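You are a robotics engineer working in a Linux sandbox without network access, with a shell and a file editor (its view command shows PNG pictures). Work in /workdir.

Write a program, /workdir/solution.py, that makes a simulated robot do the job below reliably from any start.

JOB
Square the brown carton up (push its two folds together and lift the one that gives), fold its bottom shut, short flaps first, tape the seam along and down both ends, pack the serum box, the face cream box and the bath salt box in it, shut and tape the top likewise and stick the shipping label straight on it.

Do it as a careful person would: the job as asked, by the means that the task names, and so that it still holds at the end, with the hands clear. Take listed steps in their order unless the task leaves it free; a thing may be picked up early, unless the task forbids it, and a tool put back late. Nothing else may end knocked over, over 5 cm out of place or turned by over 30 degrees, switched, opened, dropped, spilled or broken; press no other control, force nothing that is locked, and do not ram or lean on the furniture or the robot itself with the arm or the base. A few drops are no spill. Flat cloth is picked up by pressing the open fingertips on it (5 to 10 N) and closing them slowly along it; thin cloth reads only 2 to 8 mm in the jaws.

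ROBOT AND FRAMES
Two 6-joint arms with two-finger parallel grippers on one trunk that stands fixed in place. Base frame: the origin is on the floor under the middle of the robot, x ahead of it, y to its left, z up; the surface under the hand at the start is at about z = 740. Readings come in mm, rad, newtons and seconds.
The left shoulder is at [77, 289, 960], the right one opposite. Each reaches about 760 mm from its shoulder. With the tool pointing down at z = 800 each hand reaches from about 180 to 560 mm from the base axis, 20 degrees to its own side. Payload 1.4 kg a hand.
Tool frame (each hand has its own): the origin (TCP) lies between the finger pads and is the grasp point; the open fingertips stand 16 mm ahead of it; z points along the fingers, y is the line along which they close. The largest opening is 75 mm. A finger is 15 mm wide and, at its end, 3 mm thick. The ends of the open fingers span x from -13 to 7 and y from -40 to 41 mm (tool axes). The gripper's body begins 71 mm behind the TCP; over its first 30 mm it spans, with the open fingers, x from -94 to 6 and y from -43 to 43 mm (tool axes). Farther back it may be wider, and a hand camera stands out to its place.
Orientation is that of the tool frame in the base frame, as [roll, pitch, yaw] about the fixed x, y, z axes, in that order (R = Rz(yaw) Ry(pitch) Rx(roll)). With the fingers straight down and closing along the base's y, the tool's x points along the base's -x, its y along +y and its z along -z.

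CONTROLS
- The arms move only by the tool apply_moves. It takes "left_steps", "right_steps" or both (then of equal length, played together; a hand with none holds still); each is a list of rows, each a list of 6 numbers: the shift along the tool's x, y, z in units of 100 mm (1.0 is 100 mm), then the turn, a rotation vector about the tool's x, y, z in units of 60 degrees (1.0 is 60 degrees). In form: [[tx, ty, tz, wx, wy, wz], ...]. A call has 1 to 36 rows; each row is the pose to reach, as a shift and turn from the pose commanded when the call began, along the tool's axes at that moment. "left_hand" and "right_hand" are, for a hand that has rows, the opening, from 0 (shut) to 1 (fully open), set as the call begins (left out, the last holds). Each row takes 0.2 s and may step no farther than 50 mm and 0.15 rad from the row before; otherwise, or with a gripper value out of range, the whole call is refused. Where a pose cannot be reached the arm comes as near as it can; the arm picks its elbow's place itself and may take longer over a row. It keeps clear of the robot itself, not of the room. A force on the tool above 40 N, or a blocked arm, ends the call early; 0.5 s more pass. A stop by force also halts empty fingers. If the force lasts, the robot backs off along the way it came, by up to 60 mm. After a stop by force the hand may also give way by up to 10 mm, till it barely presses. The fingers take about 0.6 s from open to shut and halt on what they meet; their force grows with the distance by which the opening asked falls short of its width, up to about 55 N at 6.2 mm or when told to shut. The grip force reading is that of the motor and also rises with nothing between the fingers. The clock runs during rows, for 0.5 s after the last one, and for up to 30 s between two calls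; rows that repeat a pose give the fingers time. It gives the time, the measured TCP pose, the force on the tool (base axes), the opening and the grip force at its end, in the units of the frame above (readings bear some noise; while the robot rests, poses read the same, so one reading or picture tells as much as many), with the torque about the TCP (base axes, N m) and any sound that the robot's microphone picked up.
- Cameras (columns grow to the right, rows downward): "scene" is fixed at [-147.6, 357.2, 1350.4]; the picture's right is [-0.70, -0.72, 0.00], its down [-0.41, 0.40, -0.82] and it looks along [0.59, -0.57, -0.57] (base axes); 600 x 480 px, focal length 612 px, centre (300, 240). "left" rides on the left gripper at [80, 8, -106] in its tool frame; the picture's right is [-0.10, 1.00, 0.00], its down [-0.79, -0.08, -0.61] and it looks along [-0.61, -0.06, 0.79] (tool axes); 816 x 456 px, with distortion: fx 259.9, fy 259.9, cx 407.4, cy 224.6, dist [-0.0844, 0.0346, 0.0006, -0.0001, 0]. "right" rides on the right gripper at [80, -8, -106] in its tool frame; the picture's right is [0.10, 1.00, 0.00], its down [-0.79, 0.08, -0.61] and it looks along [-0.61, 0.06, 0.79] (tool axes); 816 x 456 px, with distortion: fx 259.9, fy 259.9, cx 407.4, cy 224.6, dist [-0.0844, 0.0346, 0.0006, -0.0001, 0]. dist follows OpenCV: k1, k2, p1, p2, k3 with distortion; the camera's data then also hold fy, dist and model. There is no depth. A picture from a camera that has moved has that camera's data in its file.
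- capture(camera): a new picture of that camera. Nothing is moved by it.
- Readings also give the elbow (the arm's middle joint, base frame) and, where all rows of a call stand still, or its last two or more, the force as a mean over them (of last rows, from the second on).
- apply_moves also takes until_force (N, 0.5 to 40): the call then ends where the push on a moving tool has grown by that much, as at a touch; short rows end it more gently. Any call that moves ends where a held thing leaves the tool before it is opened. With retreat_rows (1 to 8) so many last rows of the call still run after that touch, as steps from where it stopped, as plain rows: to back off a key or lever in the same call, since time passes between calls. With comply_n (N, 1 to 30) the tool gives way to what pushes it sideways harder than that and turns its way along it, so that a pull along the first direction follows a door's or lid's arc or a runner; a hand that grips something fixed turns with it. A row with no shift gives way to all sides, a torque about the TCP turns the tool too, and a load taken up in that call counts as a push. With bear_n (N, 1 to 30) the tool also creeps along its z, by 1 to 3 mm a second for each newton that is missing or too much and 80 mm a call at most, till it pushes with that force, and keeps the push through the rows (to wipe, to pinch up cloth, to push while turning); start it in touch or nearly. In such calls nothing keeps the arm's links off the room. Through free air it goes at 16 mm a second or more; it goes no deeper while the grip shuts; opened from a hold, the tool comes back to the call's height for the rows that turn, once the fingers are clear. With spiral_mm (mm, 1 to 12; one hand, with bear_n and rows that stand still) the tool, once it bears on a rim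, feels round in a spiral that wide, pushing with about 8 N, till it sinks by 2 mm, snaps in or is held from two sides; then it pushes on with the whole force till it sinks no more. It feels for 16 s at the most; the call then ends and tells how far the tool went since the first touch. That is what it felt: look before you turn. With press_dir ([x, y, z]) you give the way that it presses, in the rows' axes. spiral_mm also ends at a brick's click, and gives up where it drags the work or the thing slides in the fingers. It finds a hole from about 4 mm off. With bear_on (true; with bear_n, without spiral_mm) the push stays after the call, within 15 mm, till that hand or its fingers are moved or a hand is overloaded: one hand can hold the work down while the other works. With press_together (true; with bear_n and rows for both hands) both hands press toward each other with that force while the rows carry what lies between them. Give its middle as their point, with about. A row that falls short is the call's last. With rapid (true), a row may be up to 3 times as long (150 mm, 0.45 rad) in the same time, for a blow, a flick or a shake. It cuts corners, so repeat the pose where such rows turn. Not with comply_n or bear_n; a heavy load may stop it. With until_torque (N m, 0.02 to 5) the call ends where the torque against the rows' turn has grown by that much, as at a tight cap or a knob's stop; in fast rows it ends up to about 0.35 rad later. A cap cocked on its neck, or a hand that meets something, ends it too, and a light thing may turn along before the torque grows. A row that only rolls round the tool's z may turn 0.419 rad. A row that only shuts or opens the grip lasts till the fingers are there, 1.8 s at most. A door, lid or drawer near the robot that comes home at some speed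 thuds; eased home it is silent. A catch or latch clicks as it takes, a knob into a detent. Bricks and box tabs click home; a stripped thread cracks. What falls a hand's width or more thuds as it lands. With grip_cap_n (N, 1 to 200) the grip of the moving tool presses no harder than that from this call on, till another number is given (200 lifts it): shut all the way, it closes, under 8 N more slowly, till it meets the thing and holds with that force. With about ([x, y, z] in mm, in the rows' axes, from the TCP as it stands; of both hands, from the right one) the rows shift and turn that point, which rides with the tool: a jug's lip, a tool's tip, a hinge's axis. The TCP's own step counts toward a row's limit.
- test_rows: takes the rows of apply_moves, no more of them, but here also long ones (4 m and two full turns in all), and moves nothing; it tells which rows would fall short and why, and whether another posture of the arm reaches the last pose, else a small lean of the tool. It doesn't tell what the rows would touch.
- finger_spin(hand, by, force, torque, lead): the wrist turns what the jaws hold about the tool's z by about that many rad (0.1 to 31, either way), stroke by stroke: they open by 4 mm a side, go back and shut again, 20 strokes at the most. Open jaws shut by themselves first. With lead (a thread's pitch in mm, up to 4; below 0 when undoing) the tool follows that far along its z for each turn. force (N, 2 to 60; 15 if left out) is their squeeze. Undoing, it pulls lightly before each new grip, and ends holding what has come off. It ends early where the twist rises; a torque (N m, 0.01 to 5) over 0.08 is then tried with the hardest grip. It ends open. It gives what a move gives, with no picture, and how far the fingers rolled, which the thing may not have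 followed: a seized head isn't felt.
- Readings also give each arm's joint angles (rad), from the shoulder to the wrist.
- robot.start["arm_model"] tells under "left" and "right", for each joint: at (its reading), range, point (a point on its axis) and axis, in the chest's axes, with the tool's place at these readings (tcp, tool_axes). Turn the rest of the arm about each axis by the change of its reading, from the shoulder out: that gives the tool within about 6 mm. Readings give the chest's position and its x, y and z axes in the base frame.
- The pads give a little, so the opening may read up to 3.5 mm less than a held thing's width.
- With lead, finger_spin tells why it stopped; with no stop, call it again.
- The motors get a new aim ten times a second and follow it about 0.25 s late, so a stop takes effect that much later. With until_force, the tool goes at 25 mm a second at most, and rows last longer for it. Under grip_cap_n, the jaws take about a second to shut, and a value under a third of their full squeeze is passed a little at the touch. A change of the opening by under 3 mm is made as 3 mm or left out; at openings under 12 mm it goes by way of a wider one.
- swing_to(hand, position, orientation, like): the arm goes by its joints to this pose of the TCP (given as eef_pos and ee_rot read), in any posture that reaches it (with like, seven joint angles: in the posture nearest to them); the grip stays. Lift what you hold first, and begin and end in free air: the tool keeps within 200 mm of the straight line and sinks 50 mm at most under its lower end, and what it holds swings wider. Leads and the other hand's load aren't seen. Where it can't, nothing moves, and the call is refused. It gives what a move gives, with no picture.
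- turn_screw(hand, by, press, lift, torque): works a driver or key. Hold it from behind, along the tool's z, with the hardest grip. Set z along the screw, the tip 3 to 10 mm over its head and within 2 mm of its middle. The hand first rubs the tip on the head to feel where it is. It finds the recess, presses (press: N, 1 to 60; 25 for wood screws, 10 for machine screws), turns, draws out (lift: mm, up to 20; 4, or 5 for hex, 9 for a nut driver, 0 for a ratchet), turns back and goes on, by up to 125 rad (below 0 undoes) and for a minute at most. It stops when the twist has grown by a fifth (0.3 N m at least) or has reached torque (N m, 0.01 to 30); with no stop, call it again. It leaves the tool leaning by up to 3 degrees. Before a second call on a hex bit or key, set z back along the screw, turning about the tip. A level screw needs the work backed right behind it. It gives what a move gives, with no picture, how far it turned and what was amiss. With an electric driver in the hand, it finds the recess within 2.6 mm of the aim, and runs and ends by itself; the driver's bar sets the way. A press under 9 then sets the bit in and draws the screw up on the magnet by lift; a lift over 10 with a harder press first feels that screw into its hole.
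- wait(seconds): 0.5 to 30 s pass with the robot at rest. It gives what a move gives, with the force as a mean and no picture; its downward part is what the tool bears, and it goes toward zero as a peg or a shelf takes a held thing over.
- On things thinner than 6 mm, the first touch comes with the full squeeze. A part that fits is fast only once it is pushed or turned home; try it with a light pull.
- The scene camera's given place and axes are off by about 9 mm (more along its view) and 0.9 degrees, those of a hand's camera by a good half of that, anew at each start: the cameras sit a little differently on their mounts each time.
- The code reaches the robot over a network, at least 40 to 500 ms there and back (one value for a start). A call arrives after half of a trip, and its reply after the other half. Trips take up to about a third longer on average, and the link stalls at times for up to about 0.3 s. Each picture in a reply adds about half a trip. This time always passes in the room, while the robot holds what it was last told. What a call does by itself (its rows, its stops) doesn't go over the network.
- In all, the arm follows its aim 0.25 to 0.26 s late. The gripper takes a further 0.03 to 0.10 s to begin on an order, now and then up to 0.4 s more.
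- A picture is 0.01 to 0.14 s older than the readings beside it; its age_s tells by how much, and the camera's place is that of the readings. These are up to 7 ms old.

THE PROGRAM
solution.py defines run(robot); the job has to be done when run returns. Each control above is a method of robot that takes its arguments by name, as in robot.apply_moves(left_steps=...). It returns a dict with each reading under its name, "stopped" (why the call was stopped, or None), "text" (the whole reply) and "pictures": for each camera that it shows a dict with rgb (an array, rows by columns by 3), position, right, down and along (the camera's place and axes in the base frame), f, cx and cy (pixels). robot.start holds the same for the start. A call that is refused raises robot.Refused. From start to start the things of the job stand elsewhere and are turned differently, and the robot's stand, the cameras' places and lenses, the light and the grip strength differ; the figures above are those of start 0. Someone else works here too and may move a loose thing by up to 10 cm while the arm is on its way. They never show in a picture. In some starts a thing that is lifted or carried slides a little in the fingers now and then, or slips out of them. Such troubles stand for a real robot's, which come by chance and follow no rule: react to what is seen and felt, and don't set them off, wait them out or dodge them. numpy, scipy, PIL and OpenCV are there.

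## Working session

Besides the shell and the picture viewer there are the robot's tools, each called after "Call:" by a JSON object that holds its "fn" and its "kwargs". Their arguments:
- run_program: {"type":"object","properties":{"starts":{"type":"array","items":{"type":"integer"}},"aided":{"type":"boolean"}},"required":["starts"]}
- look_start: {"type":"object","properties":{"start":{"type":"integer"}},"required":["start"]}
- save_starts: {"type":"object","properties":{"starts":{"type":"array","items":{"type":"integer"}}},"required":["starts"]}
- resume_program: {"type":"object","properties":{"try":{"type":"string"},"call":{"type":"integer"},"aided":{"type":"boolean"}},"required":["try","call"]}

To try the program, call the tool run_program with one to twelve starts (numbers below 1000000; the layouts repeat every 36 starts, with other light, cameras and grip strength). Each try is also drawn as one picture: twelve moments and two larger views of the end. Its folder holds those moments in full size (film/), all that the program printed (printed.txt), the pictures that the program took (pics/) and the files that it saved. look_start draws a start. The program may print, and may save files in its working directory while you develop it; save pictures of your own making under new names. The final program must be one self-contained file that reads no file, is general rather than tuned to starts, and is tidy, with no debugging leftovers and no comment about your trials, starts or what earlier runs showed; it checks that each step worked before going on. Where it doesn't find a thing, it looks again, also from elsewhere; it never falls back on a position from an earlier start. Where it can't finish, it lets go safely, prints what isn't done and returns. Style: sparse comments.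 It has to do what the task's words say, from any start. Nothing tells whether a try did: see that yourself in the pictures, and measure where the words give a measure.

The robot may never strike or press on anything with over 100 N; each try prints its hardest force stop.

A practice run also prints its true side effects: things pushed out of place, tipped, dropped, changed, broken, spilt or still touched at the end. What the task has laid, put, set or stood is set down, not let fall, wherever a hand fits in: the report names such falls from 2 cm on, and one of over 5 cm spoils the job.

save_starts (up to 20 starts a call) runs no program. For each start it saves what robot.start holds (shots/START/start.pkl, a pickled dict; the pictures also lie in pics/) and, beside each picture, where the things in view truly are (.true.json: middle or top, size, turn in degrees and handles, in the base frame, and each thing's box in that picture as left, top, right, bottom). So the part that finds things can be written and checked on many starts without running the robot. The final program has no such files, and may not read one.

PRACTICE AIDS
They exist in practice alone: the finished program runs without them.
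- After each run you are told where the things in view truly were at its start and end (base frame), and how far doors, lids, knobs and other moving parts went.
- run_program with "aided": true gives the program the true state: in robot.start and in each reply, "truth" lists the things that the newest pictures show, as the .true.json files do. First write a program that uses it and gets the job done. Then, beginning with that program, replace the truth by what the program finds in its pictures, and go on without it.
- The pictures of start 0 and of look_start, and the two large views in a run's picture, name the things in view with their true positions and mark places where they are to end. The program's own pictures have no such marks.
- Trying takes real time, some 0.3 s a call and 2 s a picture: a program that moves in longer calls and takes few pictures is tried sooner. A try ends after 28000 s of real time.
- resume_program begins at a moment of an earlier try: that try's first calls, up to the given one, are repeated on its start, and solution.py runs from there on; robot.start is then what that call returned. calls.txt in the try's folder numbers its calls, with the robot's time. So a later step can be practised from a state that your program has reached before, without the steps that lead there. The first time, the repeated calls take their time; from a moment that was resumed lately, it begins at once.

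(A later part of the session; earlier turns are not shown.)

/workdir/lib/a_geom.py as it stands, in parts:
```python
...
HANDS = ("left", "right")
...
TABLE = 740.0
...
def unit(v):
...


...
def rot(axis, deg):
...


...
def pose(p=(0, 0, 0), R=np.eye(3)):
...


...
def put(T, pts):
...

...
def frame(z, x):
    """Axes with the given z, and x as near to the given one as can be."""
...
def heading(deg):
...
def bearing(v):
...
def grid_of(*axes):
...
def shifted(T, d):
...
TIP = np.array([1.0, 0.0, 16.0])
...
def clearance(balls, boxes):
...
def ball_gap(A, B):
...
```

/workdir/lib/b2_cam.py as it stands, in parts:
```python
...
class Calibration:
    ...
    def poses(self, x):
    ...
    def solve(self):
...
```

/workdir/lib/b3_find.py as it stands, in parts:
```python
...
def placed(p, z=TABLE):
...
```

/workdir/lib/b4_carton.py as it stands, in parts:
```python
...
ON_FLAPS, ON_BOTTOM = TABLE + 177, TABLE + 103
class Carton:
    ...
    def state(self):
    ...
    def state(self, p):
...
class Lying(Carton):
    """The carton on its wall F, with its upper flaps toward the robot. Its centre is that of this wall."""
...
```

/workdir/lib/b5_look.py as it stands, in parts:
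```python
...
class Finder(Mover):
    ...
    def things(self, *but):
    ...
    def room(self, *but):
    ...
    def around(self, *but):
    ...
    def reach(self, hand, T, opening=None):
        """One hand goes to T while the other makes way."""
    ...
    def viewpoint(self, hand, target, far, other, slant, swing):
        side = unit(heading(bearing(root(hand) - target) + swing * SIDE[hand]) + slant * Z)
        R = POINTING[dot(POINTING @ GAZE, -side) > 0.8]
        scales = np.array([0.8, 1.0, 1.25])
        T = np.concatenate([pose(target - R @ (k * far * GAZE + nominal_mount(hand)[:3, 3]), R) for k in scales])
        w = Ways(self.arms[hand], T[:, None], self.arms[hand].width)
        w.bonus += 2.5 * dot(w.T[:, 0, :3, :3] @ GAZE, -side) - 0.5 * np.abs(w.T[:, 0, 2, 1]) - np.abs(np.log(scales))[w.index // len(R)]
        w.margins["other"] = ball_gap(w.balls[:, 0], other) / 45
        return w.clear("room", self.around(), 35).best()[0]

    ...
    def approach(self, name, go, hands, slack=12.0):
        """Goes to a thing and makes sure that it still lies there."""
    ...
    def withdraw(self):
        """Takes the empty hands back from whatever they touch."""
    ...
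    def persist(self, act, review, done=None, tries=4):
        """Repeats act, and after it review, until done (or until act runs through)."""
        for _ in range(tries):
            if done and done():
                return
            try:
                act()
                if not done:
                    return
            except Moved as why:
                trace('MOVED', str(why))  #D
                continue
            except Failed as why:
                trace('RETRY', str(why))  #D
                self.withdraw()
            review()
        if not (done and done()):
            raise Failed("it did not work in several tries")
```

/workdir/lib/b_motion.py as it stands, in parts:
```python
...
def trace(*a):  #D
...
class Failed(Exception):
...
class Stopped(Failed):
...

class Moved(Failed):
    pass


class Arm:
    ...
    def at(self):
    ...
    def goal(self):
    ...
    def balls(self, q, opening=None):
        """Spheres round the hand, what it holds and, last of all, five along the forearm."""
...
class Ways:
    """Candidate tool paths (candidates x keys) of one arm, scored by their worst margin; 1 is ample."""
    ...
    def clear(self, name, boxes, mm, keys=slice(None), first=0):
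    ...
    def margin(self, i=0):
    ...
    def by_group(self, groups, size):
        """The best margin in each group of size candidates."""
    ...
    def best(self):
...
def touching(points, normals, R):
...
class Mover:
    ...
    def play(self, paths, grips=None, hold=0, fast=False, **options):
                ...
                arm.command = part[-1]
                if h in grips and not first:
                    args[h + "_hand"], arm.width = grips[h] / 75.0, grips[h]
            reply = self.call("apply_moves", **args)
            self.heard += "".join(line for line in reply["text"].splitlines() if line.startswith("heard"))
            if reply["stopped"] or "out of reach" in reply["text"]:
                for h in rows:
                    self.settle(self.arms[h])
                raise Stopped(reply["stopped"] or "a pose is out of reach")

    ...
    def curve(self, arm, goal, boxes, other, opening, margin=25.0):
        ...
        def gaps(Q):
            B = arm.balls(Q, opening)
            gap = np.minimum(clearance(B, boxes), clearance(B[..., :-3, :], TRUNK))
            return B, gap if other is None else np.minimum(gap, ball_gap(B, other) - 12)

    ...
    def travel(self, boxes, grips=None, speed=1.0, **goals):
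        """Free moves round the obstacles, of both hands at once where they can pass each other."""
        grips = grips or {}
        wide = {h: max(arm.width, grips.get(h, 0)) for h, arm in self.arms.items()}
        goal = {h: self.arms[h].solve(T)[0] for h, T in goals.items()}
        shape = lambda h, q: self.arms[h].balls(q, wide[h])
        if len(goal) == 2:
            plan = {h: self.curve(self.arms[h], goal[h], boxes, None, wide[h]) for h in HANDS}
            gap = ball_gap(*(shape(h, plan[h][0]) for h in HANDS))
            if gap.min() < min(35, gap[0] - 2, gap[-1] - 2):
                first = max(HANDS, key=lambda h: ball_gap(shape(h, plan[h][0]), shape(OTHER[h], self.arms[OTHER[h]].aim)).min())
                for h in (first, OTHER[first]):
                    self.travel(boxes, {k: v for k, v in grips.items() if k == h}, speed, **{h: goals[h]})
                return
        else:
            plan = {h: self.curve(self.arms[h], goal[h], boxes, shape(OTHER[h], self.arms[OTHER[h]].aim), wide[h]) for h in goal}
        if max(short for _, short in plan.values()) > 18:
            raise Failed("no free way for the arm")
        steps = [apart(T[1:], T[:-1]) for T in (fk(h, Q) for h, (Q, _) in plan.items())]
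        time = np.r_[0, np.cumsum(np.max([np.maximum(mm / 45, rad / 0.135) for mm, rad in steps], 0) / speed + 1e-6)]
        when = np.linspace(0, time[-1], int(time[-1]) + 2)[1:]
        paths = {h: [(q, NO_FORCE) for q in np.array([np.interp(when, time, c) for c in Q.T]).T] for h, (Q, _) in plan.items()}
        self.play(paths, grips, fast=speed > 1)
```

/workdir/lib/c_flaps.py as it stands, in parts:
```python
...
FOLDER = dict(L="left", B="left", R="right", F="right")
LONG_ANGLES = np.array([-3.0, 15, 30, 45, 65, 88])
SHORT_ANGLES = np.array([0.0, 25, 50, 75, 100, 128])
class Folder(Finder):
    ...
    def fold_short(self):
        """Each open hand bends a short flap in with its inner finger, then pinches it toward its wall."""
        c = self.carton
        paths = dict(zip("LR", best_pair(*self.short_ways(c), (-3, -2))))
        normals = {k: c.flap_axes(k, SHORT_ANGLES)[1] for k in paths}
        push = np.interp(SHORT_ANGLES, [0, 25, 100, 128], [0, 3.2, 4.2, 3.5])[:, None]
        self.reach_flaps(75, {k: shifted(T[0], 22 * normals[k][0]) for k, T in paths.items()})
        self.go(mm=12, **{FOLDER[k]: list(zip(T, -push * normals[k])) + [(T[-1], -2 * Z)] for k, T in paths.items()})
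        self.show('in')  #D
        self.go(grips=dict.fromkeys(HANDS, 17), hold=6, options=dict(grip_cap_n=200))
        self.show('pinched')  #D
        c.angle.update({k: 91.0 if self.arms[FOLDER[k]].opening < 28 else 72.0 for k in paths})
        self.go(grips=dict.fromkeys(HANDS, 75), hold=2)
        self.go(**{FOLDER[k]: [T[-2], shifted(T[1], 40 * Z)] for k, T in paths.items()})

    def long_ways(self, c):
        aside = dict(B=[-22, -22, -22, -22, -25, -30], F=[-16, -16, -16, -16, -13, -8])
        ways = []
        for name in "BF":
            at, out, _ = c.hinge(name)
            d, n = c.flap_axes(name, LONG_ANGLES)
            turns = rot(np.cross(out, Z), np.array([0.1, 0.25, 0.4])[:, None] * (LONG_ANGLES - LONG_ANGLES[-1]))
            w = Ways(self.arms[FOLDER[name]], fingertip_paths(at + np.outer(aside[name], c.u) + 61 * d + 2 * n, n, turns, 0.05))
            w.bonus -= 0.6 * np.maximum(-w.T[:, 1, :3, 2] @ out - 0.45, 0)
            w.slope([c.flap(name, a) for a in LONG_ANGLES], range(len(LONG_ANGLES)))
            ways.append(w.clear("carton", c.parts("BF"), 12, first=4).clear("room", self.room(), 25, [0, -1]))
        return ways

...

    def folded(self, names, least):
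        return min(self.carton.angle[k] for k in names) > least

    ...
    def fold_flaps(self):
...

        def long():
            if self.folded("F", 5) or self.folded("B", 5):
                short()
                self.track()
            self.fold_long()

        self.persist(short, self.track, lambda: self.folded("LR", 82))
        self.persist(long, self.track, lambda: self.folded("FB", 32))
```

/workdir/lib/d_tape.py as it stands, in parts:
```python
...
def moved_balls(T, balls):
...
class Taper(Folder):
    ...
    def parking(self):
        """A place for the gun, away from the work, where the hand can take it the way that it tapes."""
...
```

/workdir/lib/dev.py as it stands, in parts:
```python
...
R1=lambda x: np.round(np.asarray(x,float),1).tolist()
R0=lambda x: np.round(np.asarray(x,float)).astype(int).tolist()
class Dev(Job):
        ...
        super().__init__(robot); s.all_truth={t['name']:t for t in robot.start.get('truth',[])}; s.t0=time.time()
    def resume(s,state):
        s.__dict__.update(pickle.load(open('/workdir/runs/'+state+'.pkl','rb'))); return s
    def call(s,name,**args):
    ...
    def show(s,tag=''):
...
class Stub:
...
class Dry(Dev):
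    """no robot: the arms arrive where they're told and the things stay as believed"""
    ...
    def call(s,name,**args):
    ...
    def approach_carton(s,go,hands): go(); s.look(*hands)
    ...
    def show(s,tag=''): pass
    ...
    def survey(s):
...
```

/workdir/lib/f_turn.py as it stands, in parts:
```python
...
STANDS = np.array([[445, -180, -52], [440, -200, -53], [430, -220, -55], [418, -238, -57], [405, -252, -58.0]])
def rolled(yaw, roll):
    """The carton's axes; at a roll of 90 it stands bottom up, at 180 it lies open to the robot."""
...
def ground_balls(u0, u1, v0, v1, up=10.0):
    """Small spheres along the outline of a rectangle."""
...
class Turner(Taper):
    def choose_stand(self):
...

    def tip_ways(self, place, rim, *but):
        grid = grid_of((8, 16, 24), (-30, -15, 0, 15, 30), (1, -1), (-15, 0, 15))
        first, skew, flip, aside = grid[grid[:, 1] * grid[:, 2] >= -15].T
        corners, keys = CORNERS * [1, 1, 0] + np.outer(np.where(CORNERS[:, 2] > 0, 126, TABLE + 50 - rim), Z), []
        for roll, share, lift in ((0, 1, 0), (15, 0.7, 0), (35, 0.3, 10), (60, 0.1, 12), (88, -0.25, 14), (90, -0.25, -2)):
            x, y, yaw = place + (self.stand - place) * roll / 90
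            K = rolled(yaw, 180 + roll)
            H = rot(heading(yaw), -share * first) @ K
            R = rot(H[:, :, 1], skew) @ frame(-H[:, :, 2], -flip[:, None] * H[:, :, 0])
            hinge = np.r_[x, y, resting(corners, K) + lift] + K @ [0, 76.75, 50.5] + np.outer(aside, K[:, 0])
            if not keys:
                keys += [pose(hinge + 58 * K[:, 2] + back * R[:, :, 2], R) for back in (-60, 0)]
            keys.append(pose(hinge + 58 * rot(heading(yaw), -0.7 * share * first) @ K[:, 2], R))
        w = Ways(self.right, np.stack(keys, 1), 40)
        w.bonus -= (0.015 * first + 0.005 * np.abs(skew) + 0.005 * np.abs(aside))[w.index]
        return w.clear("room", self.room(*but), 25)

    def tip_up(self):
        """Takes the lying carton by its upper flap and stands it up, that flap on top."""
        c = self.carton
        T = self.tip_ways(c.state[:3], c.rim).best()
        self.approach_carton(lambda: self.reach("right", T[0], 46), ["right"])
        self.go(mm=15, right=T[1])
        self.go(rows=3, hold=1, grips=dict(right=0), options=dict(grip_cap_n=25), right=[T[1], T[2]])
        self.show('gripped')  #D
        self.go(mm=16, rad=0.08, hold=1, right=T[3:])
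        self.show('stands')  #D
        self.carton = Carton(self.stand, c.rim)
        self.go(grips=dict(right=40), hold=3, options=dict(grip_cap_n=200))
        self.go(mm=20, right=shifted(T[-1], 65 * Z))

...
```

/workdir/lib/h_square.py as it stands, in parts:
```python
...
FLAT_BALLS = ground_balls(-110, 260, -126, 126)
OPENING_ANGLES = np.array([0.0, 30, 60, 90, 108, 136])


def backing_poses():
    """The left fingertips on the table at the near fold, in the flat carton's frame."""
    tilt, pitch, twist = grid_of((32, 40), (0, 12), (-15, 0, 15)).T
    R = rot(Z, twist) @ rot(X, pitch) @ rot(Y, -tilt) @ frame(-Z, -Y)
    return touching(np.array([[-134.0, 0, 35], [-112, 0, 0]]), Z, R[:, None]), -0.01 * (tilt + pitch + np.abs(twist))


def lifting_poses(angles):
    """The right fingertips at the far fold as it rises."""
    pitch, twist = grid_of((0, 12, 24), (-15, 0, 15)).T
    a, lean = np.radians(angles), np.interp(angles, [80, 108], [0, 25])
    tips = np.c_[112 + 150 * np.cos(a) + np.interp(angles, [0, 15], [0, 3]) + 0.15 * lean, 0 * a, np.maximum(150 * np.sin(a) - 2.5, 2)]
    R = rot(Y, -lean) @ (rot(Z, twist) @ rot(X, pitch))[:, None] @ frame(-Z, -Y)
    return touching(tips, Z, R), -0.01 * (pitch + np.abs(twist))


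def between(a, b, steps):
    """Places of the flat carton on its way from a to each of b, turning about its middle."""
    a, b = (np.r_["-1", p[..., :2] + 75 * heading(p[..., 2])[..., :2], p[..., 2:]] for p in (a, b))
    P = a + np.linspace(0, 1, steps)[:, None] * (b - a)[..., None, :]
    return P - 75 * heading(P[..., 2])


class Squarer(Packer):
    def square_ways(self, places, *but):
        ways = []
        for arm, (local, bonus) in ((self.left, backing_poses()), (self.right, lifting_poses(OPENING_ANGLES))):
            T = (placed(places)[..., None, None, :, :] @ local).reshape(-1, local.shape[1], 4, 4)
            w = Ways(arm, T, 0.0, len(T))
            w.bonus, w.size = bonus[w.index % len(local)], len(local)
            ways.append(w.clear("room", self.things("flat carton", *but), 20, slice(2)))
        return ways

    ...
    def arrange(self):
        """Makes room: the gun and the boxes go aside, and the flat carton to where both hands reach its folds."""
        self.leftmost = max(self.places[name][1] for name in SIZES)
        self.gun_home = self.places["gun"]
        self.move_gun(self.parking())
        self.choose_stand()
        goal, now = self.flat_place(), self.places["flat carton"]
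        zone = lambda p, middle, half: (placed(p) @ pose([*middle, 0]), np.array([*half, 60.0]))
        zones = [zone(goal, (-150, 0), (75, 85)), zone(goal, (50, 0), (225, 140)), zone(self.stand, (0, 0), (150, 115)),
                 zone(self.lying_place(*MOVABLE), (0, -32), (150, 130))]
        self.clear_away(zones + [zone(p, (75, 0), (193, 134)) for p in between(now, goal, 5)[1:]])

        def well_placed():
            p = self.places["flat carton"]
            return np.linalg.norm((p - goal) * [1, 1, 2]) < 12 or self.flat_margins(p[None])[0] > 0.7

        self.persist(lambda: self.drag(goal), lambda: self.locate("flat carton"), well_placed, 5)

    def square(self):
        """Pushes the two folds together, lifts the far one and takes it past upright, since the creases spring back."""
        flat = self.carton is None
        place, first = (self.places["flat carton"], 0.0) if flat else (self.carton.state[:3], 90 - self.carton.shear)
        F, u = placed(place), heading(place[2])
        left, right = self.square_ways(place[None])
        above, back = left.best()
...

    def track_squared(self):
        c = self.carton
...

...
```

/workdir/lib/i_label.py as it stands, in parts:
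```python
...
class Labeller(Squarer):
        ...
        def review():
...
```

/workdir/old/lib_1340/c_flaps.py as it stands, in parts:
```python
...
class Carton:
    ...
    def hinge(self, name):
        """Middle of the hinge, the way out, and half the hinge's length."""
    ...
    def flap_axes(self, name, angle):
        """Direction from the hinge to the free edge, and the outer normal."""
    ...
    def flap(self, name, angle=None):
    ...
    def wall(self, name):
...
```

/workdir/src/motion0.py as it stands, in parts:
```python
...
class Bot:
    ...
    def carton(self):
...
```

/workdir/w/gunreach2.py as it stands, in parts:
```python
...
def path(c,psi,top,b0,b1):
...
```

```bash
cd /workdir/lib; python - <<'E'
import re
def sub(f,a,b):
    s=open(f).read(); assert s.count(a)==1,(f,a,s.count(a)); open(f,'w').write(s.replace(a,b))
def between(f,a,b,new):
    s=open(f).read(); i=s.index(a); j=s.index(b,i); open(f,'w').write(s[:i]+new+s[j:])
# arm-arm margins
sub('b_motion.py','ball_gap(B, other) - 12)','ball_gap(B, other) - 35)')
sub('b_motion.py','if gap.min() < min(35, gap[0] - 2, gap[-1] - 2):','if gap.min() < min(58, gap[0] - 2, gap[-1] - 2):')
sub('b5_look.py','w.margins["other"] = ball_gap(w.balls[:, 0], other) / 45','w.margins["other"] = (ball_gap(w.balls[:, 0], other) - 30) / 45')
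sub('b5_look.py','''                self.withdraw()
            review()
''','''                self.withdraw()
            try:
                review()
            except Stopped as why:
                trace('AGAIN', str(why))  #D
                self.withdraw()
                review()
''')
# squaring
between('h_square.py','OPENING_ANGLES =','def backing_poses','''RISING_ANGLES = np.array([0.0, 30, 60, 80])
# The fold's angle and the push on it, along and down. Past upright, only the push down keeps the carton from sliding.
CREASING = np.array([[80, 3.2, 1.5], [90, 2.8, 4], [99, 1.9, 7.5], [108, 1, 7], [117, 0.3, 6.5], [126, 0, 6], [136, 0, 6.5]])
ASTRIDE = 56.0


''')
between('h_square.py','def lifting_poses','def between(','''FOLD_TURNS = grid_of((0, 12, 24), (-15, 0, 15))
AT_FOLD = (rot(Z, FOLD_TURNS[:, 1]) @ rot(X, FOLD_TURNS[:, 0]))[:, None] @ frame(-Z, -Y)


def lifting_poses(angles):
    """The shut right fingertips at the far fold as it rises."""
    a = np.radians(angles)
    tips = np.c_[112 + 150 * np.cos(a) + np.interp(angles, [0, 15], [0, 3]), 0 * a, np.maximum(150 * np.sin(a) - 2.5, 2)]
    return touching(tips, Z, np.broadcast_to(AT_FOLD, (len(AT_FOLD), len(a), 3, 3)))


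def straddling_poses(angles):
    """The open right hand astride that fold."""
    a = np.radians(angles)
    R = rot(Y, 90 - angles / 2) @ AT_FOLD
    fold = np.c_[112 + 150 * np.cos(a), 0 * a, 150 * np.sin(a) + 4]
    return pose(fold + (ASTRIDE / 2 / np.tan(a / 2))[:, None] * R[..., 2] - R @ TIP, R)


''')
sub('h_square.py','''        for arm, (local, bonus) in ((self.left, backing_poses()), (self.right, lifting_poses(OPENING_ANGLES))):
''','''        rising = np.concatenate([lifting_poses(RISING_ANGLES), straddling_poses(CREASING[::3, 0])], 1)
        for arm, (local, bonus) in ((self.left, backing_poses()), (self.right, (rising, -0.01 * np.abs(FOLD_TURNS).sum(1)))):
''')
sub('h_square.py','zone(goal, (-150, 0), (75, 85))','zone(goal, (-160, 0), (88, 95))')
between('h_square.py','    def square(self):','    def track_squared','''    def crack(self, back, lifted, u):
        """Pushes the folds together, ever harder, until the far one gives and rises along its arc."""
        fold = pose(self.right.at[:3, 3], lifted(0)[:3, :3])
        slip = (fold[:3, 3] - lifted(0)[:3, 3]) @ u * u
        for forces in ((8, 14, 20, 24, 27), (14, 22, 27, 30)):
            with contextlib.suppress(Blocked):
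                for force in forces:
                    lift = min(1.5 * force, 22)
                    self.go(rows=2, hold=force // 9, left=(back, force * u - (5 + force / 10) * Z),
                            right=(shifted(fold, lift * Z), (0.5 + force * lift / 370) * Z - force * u))
                    self.show(f'{force}')  #D
                    went = self.right.at[:3, 3] - fold[:3, 3]
                    if went @ u < -28:
                        raise Failed("the fingers slip off the fold")
                    if went[2] > lift + 13:
                        break
            self.go(rows=4, left=(back, 4 * u - 4 * Z), right=[(shifted(lifted(a), slip), self.raising(a, u, 4)) for a in (14, 27, 40)])
            self.show('40')  #D
            if (self.right.at[:3, 3] - self.right.goal[:3, 3]) @ u < 11:
                return slip
            self.go(rows=3, right=(shifted(fold, 20 * Z), Z - 6 * u))
        self.go(rows=3, right=[(fold, -4 * u), fold])
        raise Failed("the folds do not give")

    @staticmethod
    def raising(angle, u, force):
        return -force * unit(u * (220 + 150 * np.cos(np.radians(angle))) + 150 * np.sin(np.radians(angle)) * Z)

    def square(self):
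        """Pushes the two folds together, lifts the far one and takes it past upright, since the creases spring back."""
        flat = self.carton is None
        place, first = (self.places["flat carton"], 0.0) if flat else (self.carton.state[:3], 90 - self.carton.shear)
        F, u = placed(place), heading(place[2])
        left, right = self.square_ways(place[None])
        above, back = left.best()
        right.best()
        lifted, astride = (lambda angle, poses=poses: F @ poses(np.array([angle], float))[right.index[0], 0] for poses in (lifting_poses, straddling_poses))
        near = dict(left=above, right=shifted(lifted(first), 24 * u + 35 * Z))
        go = lambda: self.travel(self.around(), dict.fromkeys(HANDS, 0), **near)
        self.approach("flat carton", go, HANDS, 7) if flat else self.approach_carton(go, HANDS)
        self.go(mm=12, left=[shifted(back, -22 * u), (shifted(back, -22 * u), -4 * Z)], right=shifted(lifted(first), 24 * u))
        self.go(rows=4, hold=1, left=(back, 4 * u - 5 * Z), right=(lifted(first), -(5 if flat else 1) * u))
        self.show('touch')  #D
        if flat:
            back = pose(self.left.at[:3, 3], back[:3, :3])
            F, first = shifted(F, self.crack(back, lifted, u)), 40.0
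        self.carton = Lying(np.r_[F[:2, 3], place[2]], ON_FLAPS)
        self.places.pop("flat carton", None)
        turned = astride(80)[:3, :3]
        beneath = pose(put(lifted(80), TIP) - 10 * Z - turned @ TIP, turned)
        self.go(left=(back, 2 * u - 4 * Z), right=[(lifted(a), self.raising(a, u, 3)) for a in np.arange(80, first, -10.0)[::-1]] + [(beneath, -2.5 * u)])
        self.show('beneath')  #D
        keys = [(astride(angle), -along * u - down * Z) for angle, along, down in CREASING]
        self.go(rows=2, grips=dict(right=ASTRIDE), right=[(shifted(beneath, 5 * Z), -2.5 * u), (shifted(beneath, 14 * Z), -2.5 * u)] + keys[:3])
        self.show('99')  #D
        self.go(left=[shifted(back, 10 * Z - 10 * u), shifted(back, 70 * Z - 55 * u), shifted(back, 150 * Z - 130 * u)])
        self.go(mm=14, hold=1, right=keys[3:])
        self.show('136')  #D
        self.call("wait", seconds=self.creasing)
        self.creasing += 8
        self.go(mm=20, right=[(T, 0.6 * force) for T, force in keys[-2:2:-1]] + [astride(97), shifted(astride(92), 45 * u + 55 * Z)])

''')
sub('b_motion.py','''class Moved(Failed):''','''class Blocked(Stopped):
    pass


class Moved(Failed):''')
sub('b_motion.py','''                raise Stopped(reply["stopped"] or "a pose is out of reach")''','''                why = reply["stopped"] or "a pose is out of reach"
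                raise (Blocked if "blocked" in why else Stopped)(why)''')
# tip-up
between('f_turn.py','    def tip_ways','    def tip_up','''    def tip_ways(self, place, rim, *but):
        """The hand's way from the upper flap of the lying carton: through the air, and then about the carton's foot."""
        grid = grid_of((8, 16, 24), (-30, -15, 0, 15, 30), (1, -1), (-15, 0, 15))
        first, skew, flip, aside = grid[grid[:, 1] * grid[:, 2] >= -15].T
        foot = np.array([0, -78.5, TABLE + 50 - rim])
        start, end = (np.r_[(p[:2] + (rolled(p[2], roll) @ foot)[:2]), p[2]] for p, roll in ((place, 180), (self.stand, 270)))
        keys = []
        for roll, share, lift in ((0, 0, 0), (first, 0, 4), (first + 4, 0.1, 22), (42, 0.65, 32), (56, 1, 20), (62, 1, -1), (77, 1, -2), (91, 1, -2)):
            x, y, yaw = start + (end - start) * share
            K = rolled(yaw, 180 + roll + 0 * first)
            H = rot(heading(yaw), -first) @ K if not keys else K
            R = rot(H[:, :, 1], skew) @ frame(-H[:, :, 2], -flip[:, None] * H[:, :, 0])
            T = pose([x, y, TABLE + lift] + K @ ([0, 76.75, 108.5] - foot) + aside[:, None] * K[:, :, 0], R)
            keys += [T] if keys else [T @ pose([0, 0, -60]), T]
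        w = Ways(self.right, np.stack(keys, 1), 40)
        w.bonus -= (0.015 * first + 0.005 * np.abs(skew) + 0.005 * np.abs(aside))[w.index]
        return w.clear("room", self.room(*but), 25)

''')
sub('f_turn.py','''        self.go(rows=3, hold=1, grips=dict(right=0), options=dict(grip_cap_n=25), right=[T[1], T[2]])
        self.show('gripped')  #D
        self.go(mm=16, rad=0.08, hold=1, right=T[3:])
''','''        self.go(hold=3, grips=dict(right=0), options=dict(grip_cap_n=30))
        self.show('gripped')  #D
        self.go(mm=16, rad=0.08, hold=1, right=[(K, 1.5 * Z) for K in T[2:-3]] + T[-3:])
''')
# flaps
sub('c_flaps.py','''        self.go(grips=dict.fromkeys(HANDS, 17), hold=6, options=dict(grip_cap_n=200))
''','''        for _ in range(3):
            with contextlib.suppress(Stopped):
                self.go(grips=dict.fromkeys(HANDS, 17), hold=5, options=dict(grip_cap_n=200), **{FOLDER[k]: (T[-1], -2 * Z) for k, T in paths.items()})
                break
''')
sub('c_flaps.py','LONG_ANGLES = np.array([-3.0, 15, 30, 45, 65, 88])','LONG_ANGLES = np.array([20.0, 45, 65, 84])')
between('c_flaps.py','    def long_ways','    def folded(','''    def long_ways(self, c, name):
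        """The left hand takes a long flap by its near end and rolls it in."""
        tilt, flip, radius = grid_of((0, 15, 30, 45), (1, -1), (54, 60)).T
        d, n = c.flap_axes(name, np.r_[c.angle[name], np.maximum(LONG_ANGLES, c.angle[name] + 2)])
        t = np.radians(tilt)[:, None, None]
        z = np.cos(t) * c.u - np.sin(t) * d
        R = frame(z, flip[:, None, None] * np.cross(n, z))
        T = pose(c.hinge(name)[0] - 101 * c.u + radius[:, None, None] * d, R)
        w = Ways(self.left, np.concatenate([T[:, :1] @ pose([0, 0, -50]), T], 1), 4)
        w.bonus += (0.01 * radius - 0.006 * np.abs(tilt - 20))[w.index]
        others = [c.wall(k) for k in "LRFB"] + [c.flap("F" if name == "B" else "B")]
        return w.clear("carton", others, 8, first=4).clear("room", self.room(), 25)

    def fold_long(self, name):
        """Creases a long flap; the hand bears down on it, so that the carton neither slides nor tips."""
        c = self.carton
        near, *T = self.long_ways(c, name).best()
        self.approach_carton(lambda: self.reach("left", near, 36), ["left"])
        self.go(mm=15, left=T[0])
        self.go(grips=dict(left=0), hold=3, options=dict(grip_cap_n=45))
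        self.show('flap held')  #D
        self.go(mm=12, rad=0.1, hold=8, left=[(T[0], -6 * Z)] + [(K, -11 * Z) for K in T[1:]])
        self.show('creased')  #D
        self.go(mm=12, left=[(T[-2], -6 * Z), (T[-3], -2 * Z)])
        c.angle[name] = 44.0
        self.go(grips=dict(left=24), hold=1, options=dict(grip_cap_n=200), left=T[-3])
        self.go(mm=20, left=T[-3] @ pose([0, 0, -50]))

''')
between('c_flaps.py','        def long():','@@@','') if False else None
s=open('c_flaps.py').read(); i=s.index('        def long():')
open('c_flaps.py','w').write(s[:i]+'''        def long():
            for name in "BF":
                if not self.folded(name, 38):
                    self.fold_long(name)

        self.persist(short, self.track, lambda: self.folded("LR", 82))
        self.persist(long, self.track, lambda: self.folded("FB", 38))
''')
# logging to a file
sub('dev.py','''    def resume(s,state):''','''    def logged(s,step=None):
        out,sys.stdout=sys.stdout,open('log.txt','w',buffering=1)
        try: (step or s.run)()
        except BaseException:
            import traceback; print(traceback.format_exc())
        finally: sys.stdout=out
        L=[l for l in open('log.txt').read().split('\\n') if any(k in l for k in ('failed','RETRY','MOVED','AGAIN','done','Error'))]
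        print(f'calls {s.n} t {s.t} truth used',open('log.txt').read().count('TRUTH USED'),*[l.strip()[:70] for l in L[-5:]],sep=' | ')
    def resume(s,state):''')
E
cd /workdir; time python lib/dev.py 4 > w/dryA.txt 2>&1; cut -c1-150 w/dryA.txt | grep -v "othe" | head -60
```

```text
######## layout 4
[0] t=0 real=0 cpu=1    ===== finding the things
[1] t=2.5 real=0 cpu=1    ===== squaring the carton up
    parking [330.0, -717.7, 10.0] 1.5
    way right r:reac1.5,trun8.0,room10.0
    stand [405.0, -252.0, -58.0] [-15.0, -9.2, 0.2, 17.8, 34.0]
    flat [407.0, -317.0, -90.0] [407.0, -317.0, -90.0] 0.1
    lying [480.0, -300.0, -90.0] 1.2
    way right r:reac2.1,trun6.9,room1.3,pick1.3
    restow bath salt box right [369.0, -15.0, 270.0]
    way left l:reac3.7,trun5.0,room0.1
    way right r:reac1.3,trun4.9,room2.0
    way right r:reac0.3,trun-1.1,room4.5
    RETRY the hand cannot get there
    way right r:reac0.3,trun-1.1,room4.5
    RETRY the hand cannot get there
    way right r:reac0.3,trun-1.1,room4.5
    RETRY the hand cannot get there
    way right r:reac0.3,trun-1.1,room4.5
    RETRY the hand cannot get there
squaring the carton up failed: it did not work in several tries
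[47] t=101.3 real=1 cpu=2    ===== letting go
[49] t=104.7 real=1 cpu=2    ===== setting the box down
[49] t=104.7 real=1 cpu=2    ===== laying the tape gun down
[49] t=104.7 real=1 cpu=2    ===== putting the tape gun back
    way right r:reac1.5,trun8.0,room10.0
[58] t=123.2 real=1 cpu=2    ===== clearing the hands
not done: squaring the carton up, folding its bottom shut, taping its bottom, turning it upright, packing the boxes, folding its top shut, taping its 
views 17 calls 59 t 125.5
real	0m1.675s
user	0m1.754s
sys	0m0.063s
```

```bash
cd /workdir; cat > w/t_tip.py <<'E'
import sys; sys.path.insert(0,'/workdir/lib')
from dev import *
import f_turn,io
j=Dry(Stub()); j.places={}; j.clutter=[]
class W(Ways):
    def __init__(s,arm,T,*a):
        super().__init__(arm,T,*a); W.all=T
f_turn.Ways=W
for stand in STANDS[[0,4]]:
  j.stand=stand
  for rim,P in ((ON_FLAPS,([407,-297,-90],[455,-340,-74],[480,-100,-66],[455,-170,-84],[520,-140,-76],[461,-239,-102])),(ON_BOTTOM,([480,-300,-90],[460,-200,-78]))):
    for p in P:
        w=j.tip_ways(np.array(p,float),rim); T=w.T[0]; q,room=j.right.solve(T); B=j.right.balls(q,40)
        print(R0(stand),rim,p,'m',R1(w.margin()),'reach',R1(room/.25),'trunk',R1(clearance(B[...,:-3,:],TRUNK)/25), 'x',R0(T[:,0,3]))
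E
python w/t_tip.py | sed 's/, /,/g'
```

```text
[445,-180,-52] 917.0 [407,-297,-90] m -1.1 reach [1.3,0.7,2.0,2.3,2.1,1.6,1.6,1.7,0.5] trunk [-1.1,0.3,3.2,4.0,4.9,6.1,6.8,8.0,8.0] x [251,298,382,384,371,381,404,461,509]
[445,-180,-52] 917.0 [455,-340,-74] m -1.1 reach [-0.0,0.1,1.6,2.2,3.4,2.9,2.8,1.5,-1.1] trunk [-1.0,-0.9,2.8,4.2,6.1,6.8,7.8,8.0,8.0] x [291,347,427,425,382,372,395,451,499]
[445,-180,-52] 917.0 [480,-100,-66] m 0.6 reach [1.6,1.8,2.8,2.7,2.0,1.4,1.4,1.5,0.6] trunk [1.4,2.5,5.6,5.9,5.7,6.2,6.8,8.0,8.0] x [331,387,463,459,406,390,413,470,518]
[445,-180,-52] 917.0 [455,-170,-84] m 0.6 reach [1.3,1.5,1.9,2.3,2.2,1.4,1.4,1.5,0.6] trunk [1.2,2.2,5.6,5.8,5.7,6.2,6.8,8.0,8.0] x [298,349,432,431,396,390,413,470,518]
[445,-180,-52] 917.0 [520,-140,-76] m 0.6 reach [1.5,2.1,2.4,2.7,2.0,1.4,1.4,1.5,0.6] trunk [2.0,2.6,5.0,4.8,5.9,6.2,6.8,8.0,8.0] x [363,418,469,460,420,390,413,470,518]
[445,-180,-52] 917.0 [461,-239,-102] m 0.6 reach [1.1,0.8,1.0,1.4,2.3,1.4,1.4,1.5,0.6] trunk [1.4,2.4,4.7,4.6,5.7,6.2,6.8,8.0,8.0] x [309,352,403,396,392,390,413,470,518]
[445,-180,-52] 843.0 [480,-300,-90] m 1.4 reach [1.5,1.4,2.5,2.8,2.2,1.9,1.9,1.9,1.6] trunk [1.8,2.0,4.4,4.7,4.7,5.4,6.0,8.0,8.0] x [324,372,449,447,415,404,422,464,498]
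[445,-180,-52] 843.0 [460,-200,-78] m 1.1 reach [1.4,1.3,2.4,2.7,2.2,1.7,1.7,1.7,1.6] trunk [1.1,1.7,4.0,4.4,4.7,5.4,6.0,8.0,8.0] x [301,354,429,432,414,413,431,474,508]
[405,-252,-58] 917.0 [407,-297,-90] m -1.1 reach [1.3,0.7,2.0,2.2,2.0,1.5,1.6,1.7,1.2] trunk [-1.1,0.3,3.2,3.9,4.1,4.5,5.2,8.0,8.0] x [251,298,382,380,340,336,361,422,474]
[405,-252,-58] 917.0 [455,-340,-74] m -0.0 reach [0.7,0.6,1.2,1.7,3.0,1.9,2.1,1.3,-0.0] trunk [0.4,0.3,1.6,2.7,5.5,5.8,6.4,8.0,8.0] x [291,347,396,388,352,328,353,414,466]
[405,-252,-58] 917.0 [480,-100,-66] m 1.2 reach [1.8,1.9,2.7,2.9,2.3,1.5,1.6,1.7,1.2] trunk [1.2,2.4,5.8,5.9,4.9,4.5,5.2,8.0,8.0] x [325,381,457,448,366,336,361,422,474]
[405,-252,-58] 917.0 [455,-170,-84] m 1.2 reach [1.3,1.4,1.8,2.2,2.5,1.5,1.6,1.7,1.2] trunk [1.2,2.1,6.0,6.0,4.7,4.5,5.2,8.0,8.0] x [297,347,430,423,358,336,361,422,474]
[405,-252,-58] 917.0 [520,-140,-76] m 1.2 reach [1.3,1.9,2.2,2.5,2.2,1.5,1.6,1.7,1.2] trunk [1.8,2.7,5.2,4.8,5.3,4.5,5.2,8.0,8.0] x [359,415,465,451,381,336,361,422,474]
[405,-252,-58] 917.0 [461,-239,-102] m 1.2 reach [1.5,1.3,1.5,1.8,2.5,1.5,1.6,1.7,1.2] trunk [2.6,3.1,6.5,6.6,4.8,4.5,5.2,8.0,8.0] x [315,355,437,427,357,336,361,422,474]
[405,-252,-58] 843.0 [480,-300,-90] m 1.4 reach [1.5,1.4,2.5,2.7,2.2,1.8,1.9,1.9,1.9] trunk [1.8,2.0,4.4,4.6,4.1,4.1,4.8,7.2,8.0] x [324,372,449,443,386,363,382,428,465]
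[405,-252,-58] 843.0 [460,-200,-78] m 1.1 reach [1.4,1.3,2.4,2.6,2.2,1.6,1.6,1.7,1.7] trunk [1.1,1.7,4.0,4.2,4.0,4.2,4.8,7.2,8.0] x [301,354,429,427,384,371,390,436,472]
```

```bash
cd /workdir/lib; cat > ../w/ed.py <<'E'
def sub(f,a,b):
    f='/workdir/lib/'+f; s=open(f).read(); assert s.count(a)==1,(f,a,s.count(a)); open(f,'w').write(s.replace(a,b))
def between(f,a,b,new):
    f='/workdir/lib/'+f; s=open(f).read(); i=s.index(a); j=s.index(b,i) if b else len(s); open(f,'w').write(s[:i]+new+s[j:])
E
cd ../w; python - <<'E'
from ed import *
between('f_turn.py','        keys = []\n        for roll, share, lift','        w = Ways(self.right, np.stack(keys, 1), 40)','''        keys = []
        for roll, bend, share, lift in ((0, 0, 0, 0), (0, 0.7 * first, 0, 0), (first + 2, 0, 0.1, 22), (42, 0, 0.65, 32), (56, 0, 1, 20),
                                        (62, 0, 1, -1), (77, -4, 1, -1), (90, -10, 1, -1)):
            x, y, yaw = start + (end - start) * share
            K, D, H = (rolled(yaw, 180 + a + 0 * first) for a in (roll, roll + bend, np.maximum(roll + bend, first)))
            R = rot(H[:, :, 1], skew) @ frame(-H[:, :, 2], -flip[:, None] * H[:, :, 0])
            T = pose([x, y, TABLE + lift] + K @ ([0, 76.75, 50.5] - foot) + 58 * D[:, :, 2] + aside[:, None] * K[:, :, 0], R)
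            keys += [T] if keys else [T @ pose([0, 0, -60]), T]
''')
sub('f_turn.py','''        self.go(hold=3, grips=dict(right=0), options=dict(grip_cap_n=30))
        self.show('gripped')  #D
        self.go(mm=16, rad=0.08, hold=1, right=[(K, 1.5 * Z) for K in T[2:-3]] + T[-3:])
''','''        self.go(rows=3, hold=1, grips=dict(right=0), options=dict(grip_cap_n=30), right=T[1:3])
        self.show('gripped')  #D
        self.go(mm=16, rad=0.08, hold=1, right=[(K, f * Z) for K, f in zip(T[3:], (1.5, 1.5, 1.5, 0, -1, -3))])
''')
sub('f_turn.py','''        self.go(grips=dict(right=40), hold=3, options=dict(grip_cap_n=200))
        self.go(mm=20, right=shifted(T[-1], 65 * Z))''','''        self.go(grips=dict(right=40), hold=3, options=dict(grip_cap_n=200), right=T[-1])
        self.go(mm=20, right=T[-1] @ pose([0, 0, -55]))''')
E
cd /workdir; python w/t_tip.py | sed 's/, /,/g' | cut -c1-140; for k in 0 1 3 4 6 9 11 17 22 23 30 32; do python lib/dev.py $k; done > w/dryA.txt 2>&1; grep -E "layout|RETRY|failed|CURVE|flat |views|Error" w/dryA.txt | cut -c1-150
```

```text
[445,-180,-52] 917.0 [407,-297,-90] m -1.1 reach [1.3,0.7,0.8,2.0,2.1,1.6,1.6,1.7,1.7] trunk [-1.1,0.3,0.4,3.4,4.9,6.1,6.8,8.0,8.0] x [251,2
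[445,-180,-52] 917.0 [455,-340,-74] m 0.6 reach [0.9,0.8,0.8,1.7,3.3,2.3,2.3,1.4,0.6] trunk [0.6,0.7,0.8,2.6,6.6,7.3,8.0,8.0,8.0] x [295,351
[445,-180,-52] 917.0 [480,-100,-66] m 1.2 reach [1.8,1.9,2.0,2.8,2.2,1.6,1.6,1.7,1.7] trunk [1.2,2.4,2.8,5.6,5.8,6.1,6.8,8.0,8.0] x [325,381
[445,-180,-52] 917.0 [455,-170,-84] m 1.2 reach [1.3,1.4,1.4,2.1,2.4,1.6,1.6,1.7,1.7] trunk [1.2,2.1,2.6,5.6,5.7,6.1,6.8,8.0,8.0] x [297,347
[445,-180,-52] 917.0 [520,-140,-76] m 1.3 reach [1.3,1.9,1.9,2.4,2.1,1.6,1.6,1.7,1.7] trunk [1.8,2.7,3.0,4.5,5.9,6.1,6.8,8.0,8.0] x [359,415
[445,-180,-52] 917.0 [461,-239,-102] m 1.3 reach [1.5,1.3,1.3,1.7,2.5,1.6,1.6,1.7,1.7] trunk [2.6,3.1,3.4,6.2,5.8,6.1,6.8,8.0,8.0] x [315,35
[445,-180,-52] 843.0 [480,-300,-90] m 1.4 reach [1.5,1.4,1.5,2.5,2.2,1.9,1.9,1.9,1.9] trunk [1.8,2.0,2.1,4.3,4.7,5.4,6.0,8.0,8.0] x [324,372
[445,-180,-52] 843.0 [460,-200,-78] m 1.1 reach [1.4,1.3,1.4,2.5,2.2,1.7,1.7,1.7,1.7] trunk [1.1,1.7,1.9,4.0,4.7,5.4,6.0,8.0,8.0] x [301,354
[405,-252,-58] 917.0 [407,-297,-90] m -1.1 reach [1.3,0.7,0.8,2.0,2.0,1.5,1.6,1.6,1.7] trunk [-1.1,0.3,0.4,3.3,4.1,4.5,5.2,7.7,8.0] x [251,2
[405,-252,-58] 917.0 [455,-340,-74] m 1.1 reach [1.6,1.3,1.5,2.8,2.9,1.8,2.0,1.5,1.1] trunk [1.1,1.8,2.0,4.8,5.9,6.2,6.8,8.0,8.0] x [302,355
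[405,-252,-58] 917.0 [480,-100,-66] m 1.2 reach [1.8,1.9,2.0,2.8,2.3,1.5,1.6,1.6,1.7] trunk [1.2,2.4,2.8,5.4,4.9,4.5,5.2,7.7,8.0] x [325,381
[405,-252,-58] 917.0 [455,-170,-84] m 1.2 reach [1.3,1.4,1.4,2.1,2.5,1.5,1.6,1.6,1.7] trunk [1.2,2.1,2.6,5.5,4.7,4.5,5.2,7.7,8.0] x [297,347
[405,-252,-58] 917.0 [520,-140,-76] m 1.3 reach [1.3,1.9,1.9,2.4,2.2,1.5,1.6,1.6,1.7] trunk [1.8,2.7,3.0,4.4,5.3,4.5,5.2,7.7,8.0] x [359,415
[405,-252,-58] 917.0 [461,-239,-102] m 1.3 reach [1.5,1.3,1.3,1.7,2.5,1.5,1.6,1.6,1.7] trunk [2.6,3.1,3.4,6.0,4.8,4.5,5.2,7.7,8.0] x [315,35
[405,-252,-58] 843.0 [480,-300,-90] m 1.4 reach [1.5,1.4,1.5,2.5,2.2,1.8,1.9,1.9,1.9] trunk [1.8,2.0,2.1,4.1,4.1,4.1,4.8,6.6,8.0] x [324,372
[405,-252,-58] 843.0 [460,-200,-78] m 1.1 reach [1.4,1.3,1.4,2.4,2.2,1.6,1.6,1.7,1.7] trunk [1.1,1.7,1.9,3.8,4.0,4.2,4.8,6.6,8.0] x [301,354
######## layout 0
    flat [471.0, -199.0, -131.0] [480.0, -250.0, -82.0] 1.4
views 70 calls 225 t 646.6
######## layout 1
    flat [495.0, -163.0, -113.0] [480.0, -150.0, -74.0] 1.4
views 72 calls 243 t 671.6
######## layout 3
    flat [448.0, -308.0, -5.0] [480.0, -275.0, -90.0] 1.3
views 69 calls 215 t 619.7
######## layout 4
    flat [407.0, -317.0, -90.0] [407.0, -317.0, -90.0] 0.1
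    RETRY the hand cannot get there
    RETRY the hand cannot get there
    RETRY the hand cannot get there
    RETRY the hand cannot get there
squaring the carton up failed: it did not work in several tries
views 17 calls 59 t 125.5
######## layout 6
    flat [420.0, -288.0, -68.0] [455.0, -300.0, -82.0] 0.5
views 69 calls 224 t 634.6
######## layout 9
    flat [519.0, -127.0, -79.0] [480.0, -125.0, -74.0] 1.3
views 71 calls 235 t 659.3
######## layout 11
    RETRY the hand cannot get there
    RETRY the hand cannot get there
    RETRY the hand cannot get there
    RETRY the hand cannot get there
squaring the carton up failed: it did not work in several tries
views 4 calls 7 t 14.1
######## layout 17
    flat [457.0, -237.0, -59.0] [480.0, -200.0, -74.0] 1.1
views 71 calls 233 t 655.1
######## layout 22
    flat [469.0, -143.0, -54.0] [480.0, -150.0, -74.0] 1.0
views 72 calls 242 t 680.7
######## layout 23
    flat [335.0, -254.0, -57.0] [455.0, -325.0, -90.0] 0.9
views 69 calls 226 t 652.4
######## layout 30
    flat [394.0, -6.0, -91.0] [455.0, -100.0, -74.0] 1.3
views 72 calls 242 t 665.3
######## layout 32
    flat [552.0, -100.0, -108.0] [530.0, -125.0, -82.0] 1.4
views 73 calls 252 t 687.8
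```

```bash
cd /workdir; python lib/dev.py 11 | cut -c1-170 | head -12; cat > w/t_lay.py <<'E'
import sys; sys.path.insert(0,'/workdir/lib')
from dev import *
for k in sys.argv[1:]:
    j=Dry(Stub()); j.layout=k; j.survey(); print(k,j.edge,{n:R0(p) for n,p in j.places.items()},[(R0(T[:2,3]),R0(h),round(bearing(T[:,0]))) for T,h in j.clutter])
    j.places['gun']=j.parking(); j.choose_stand()
    P=grid_of(range(430, 531, 25), range(-375, -270, 25), (-98, -90, -82, -74, -66))
    but=tuple(SIZES); things=j.things("flat carton",*but)
    m=[w.by_group(len(P), w.size) for w in j.square_ways(P, *but)]+[clearance(moved_balls(placed(P), ground_balls(-175, 100, -126, 126, 55)), things) / 15]
    m.append([j.tip_ways(p - 20 * heading(p[2]), ON_FLAPS, "flat carton", *but).margin() for p in P])
    now=j.places['flat carton']; path = moved_balls(placed(between(now, P, 5)), FLAT_BALLS); gaps = clearance(path, j.things(*MOVABLE))
    m.append(1 + np.min(gaps - np.minimum(gaps[:, :1], 25), 1) / 15)
    m=np.array(m).T
    for i in np.argsort(-np.sort(m,1)[:,0])[:8]: print(R0(P[i]),R1(m[i]))
    l,r=j.square_ways(np.array([[455,-350,-74.]]),*but); print(l.margins.keys(),[R1(l.margins[k][0]) for k in l.margins],[R1(r.margins[k][0]) for k in r.margins]); print(R1(j.right.solve(r.T[0])[1]/.25), R0(np.degrees(j.right.solve(r.T[0])[0])))
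E
python w/t_lay.py 4
```

```text
######## layout 11
[0] t=0 real=0 cpu=1    ===== finding the things
[1] t=2.5 real=0 cpu=1    ===== squaring the carton up
    parking [360.0, -755.5, 10.0] -4.8
    way right r:reac-4.8,trun8.0,room10.0
    RETRY the hand cannot get there
    way right r:reac-4.8,trun8.0,room10.0
    RETRY the hand cannot get there
    way right r:reac-4.8,trun8.0,room10.0
    RETRY the hand cannot get there
    way right r:reac-4.8,trun8.0,room10.0
    RETRY the hand cannot get there
4 194.0 {'serum box': [255, -20, -150], 'bath salt box': [383, -69, -45], 'face cream box': [351, 81, -93], 'flat carton': [407, -317, -90], 'label': [523, -61, -2], 'gun': [380, -638, -25]} [([736, 355], [245, 252, 125], 90), ([799, -392], [283, 158, 185], 89)]
    parking [330.0, -717.7, 10.0] 1.5
    stand [405.0, -252.0, -58.0] [-15.0, -9.2, 0.2, 17.8, 34.0]
[455, -350, -90] [-0.0, 0.4, 3.2, 0.8, 0.2]
[430, -325, -98] [-0.2, 1.7, 1.9, 0.2, 1.3]
[430, -350, -90] [0.6, 0.3, 3.2, -0.2, 0.2]
[430, -325, -90] [-0.1, 1.2, 1.5, -0.2, 1.9]
[430, -300, -90] [-0.2, 1.9, -0.1, -0.2, 2.4]
[430, -325, -82] [0.3, 0.5, 0.6, -0.2, 2.0]
[455, -325, -90] [-0.3, 1.0, 1.5, 0.8, 1.8]
[430, -350, -98] [0.3, 0.8, 3.6, 0.2, -0.3]
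dict_keys(['reach', 'trunk', 'room']) [1.8, 5.2, 0.9] [-4.7, 7.3, 1.2]
[3.2, 2.8, 2.8, 3.0, -4.7, 1.3, 3.3] [[-35, 66, 53, 41, 76, -33], [-34, 57, 55, 48, 77, -32], [-29, 43, 68, 48, 78, -28], [-25, 33, 79, 45, 80, -24], [-34, 79, 14, 106, 45, -32], [-27, 48, 64, 69, 53, -21], [-17, 31, 96, 40, 65, -11]]
```

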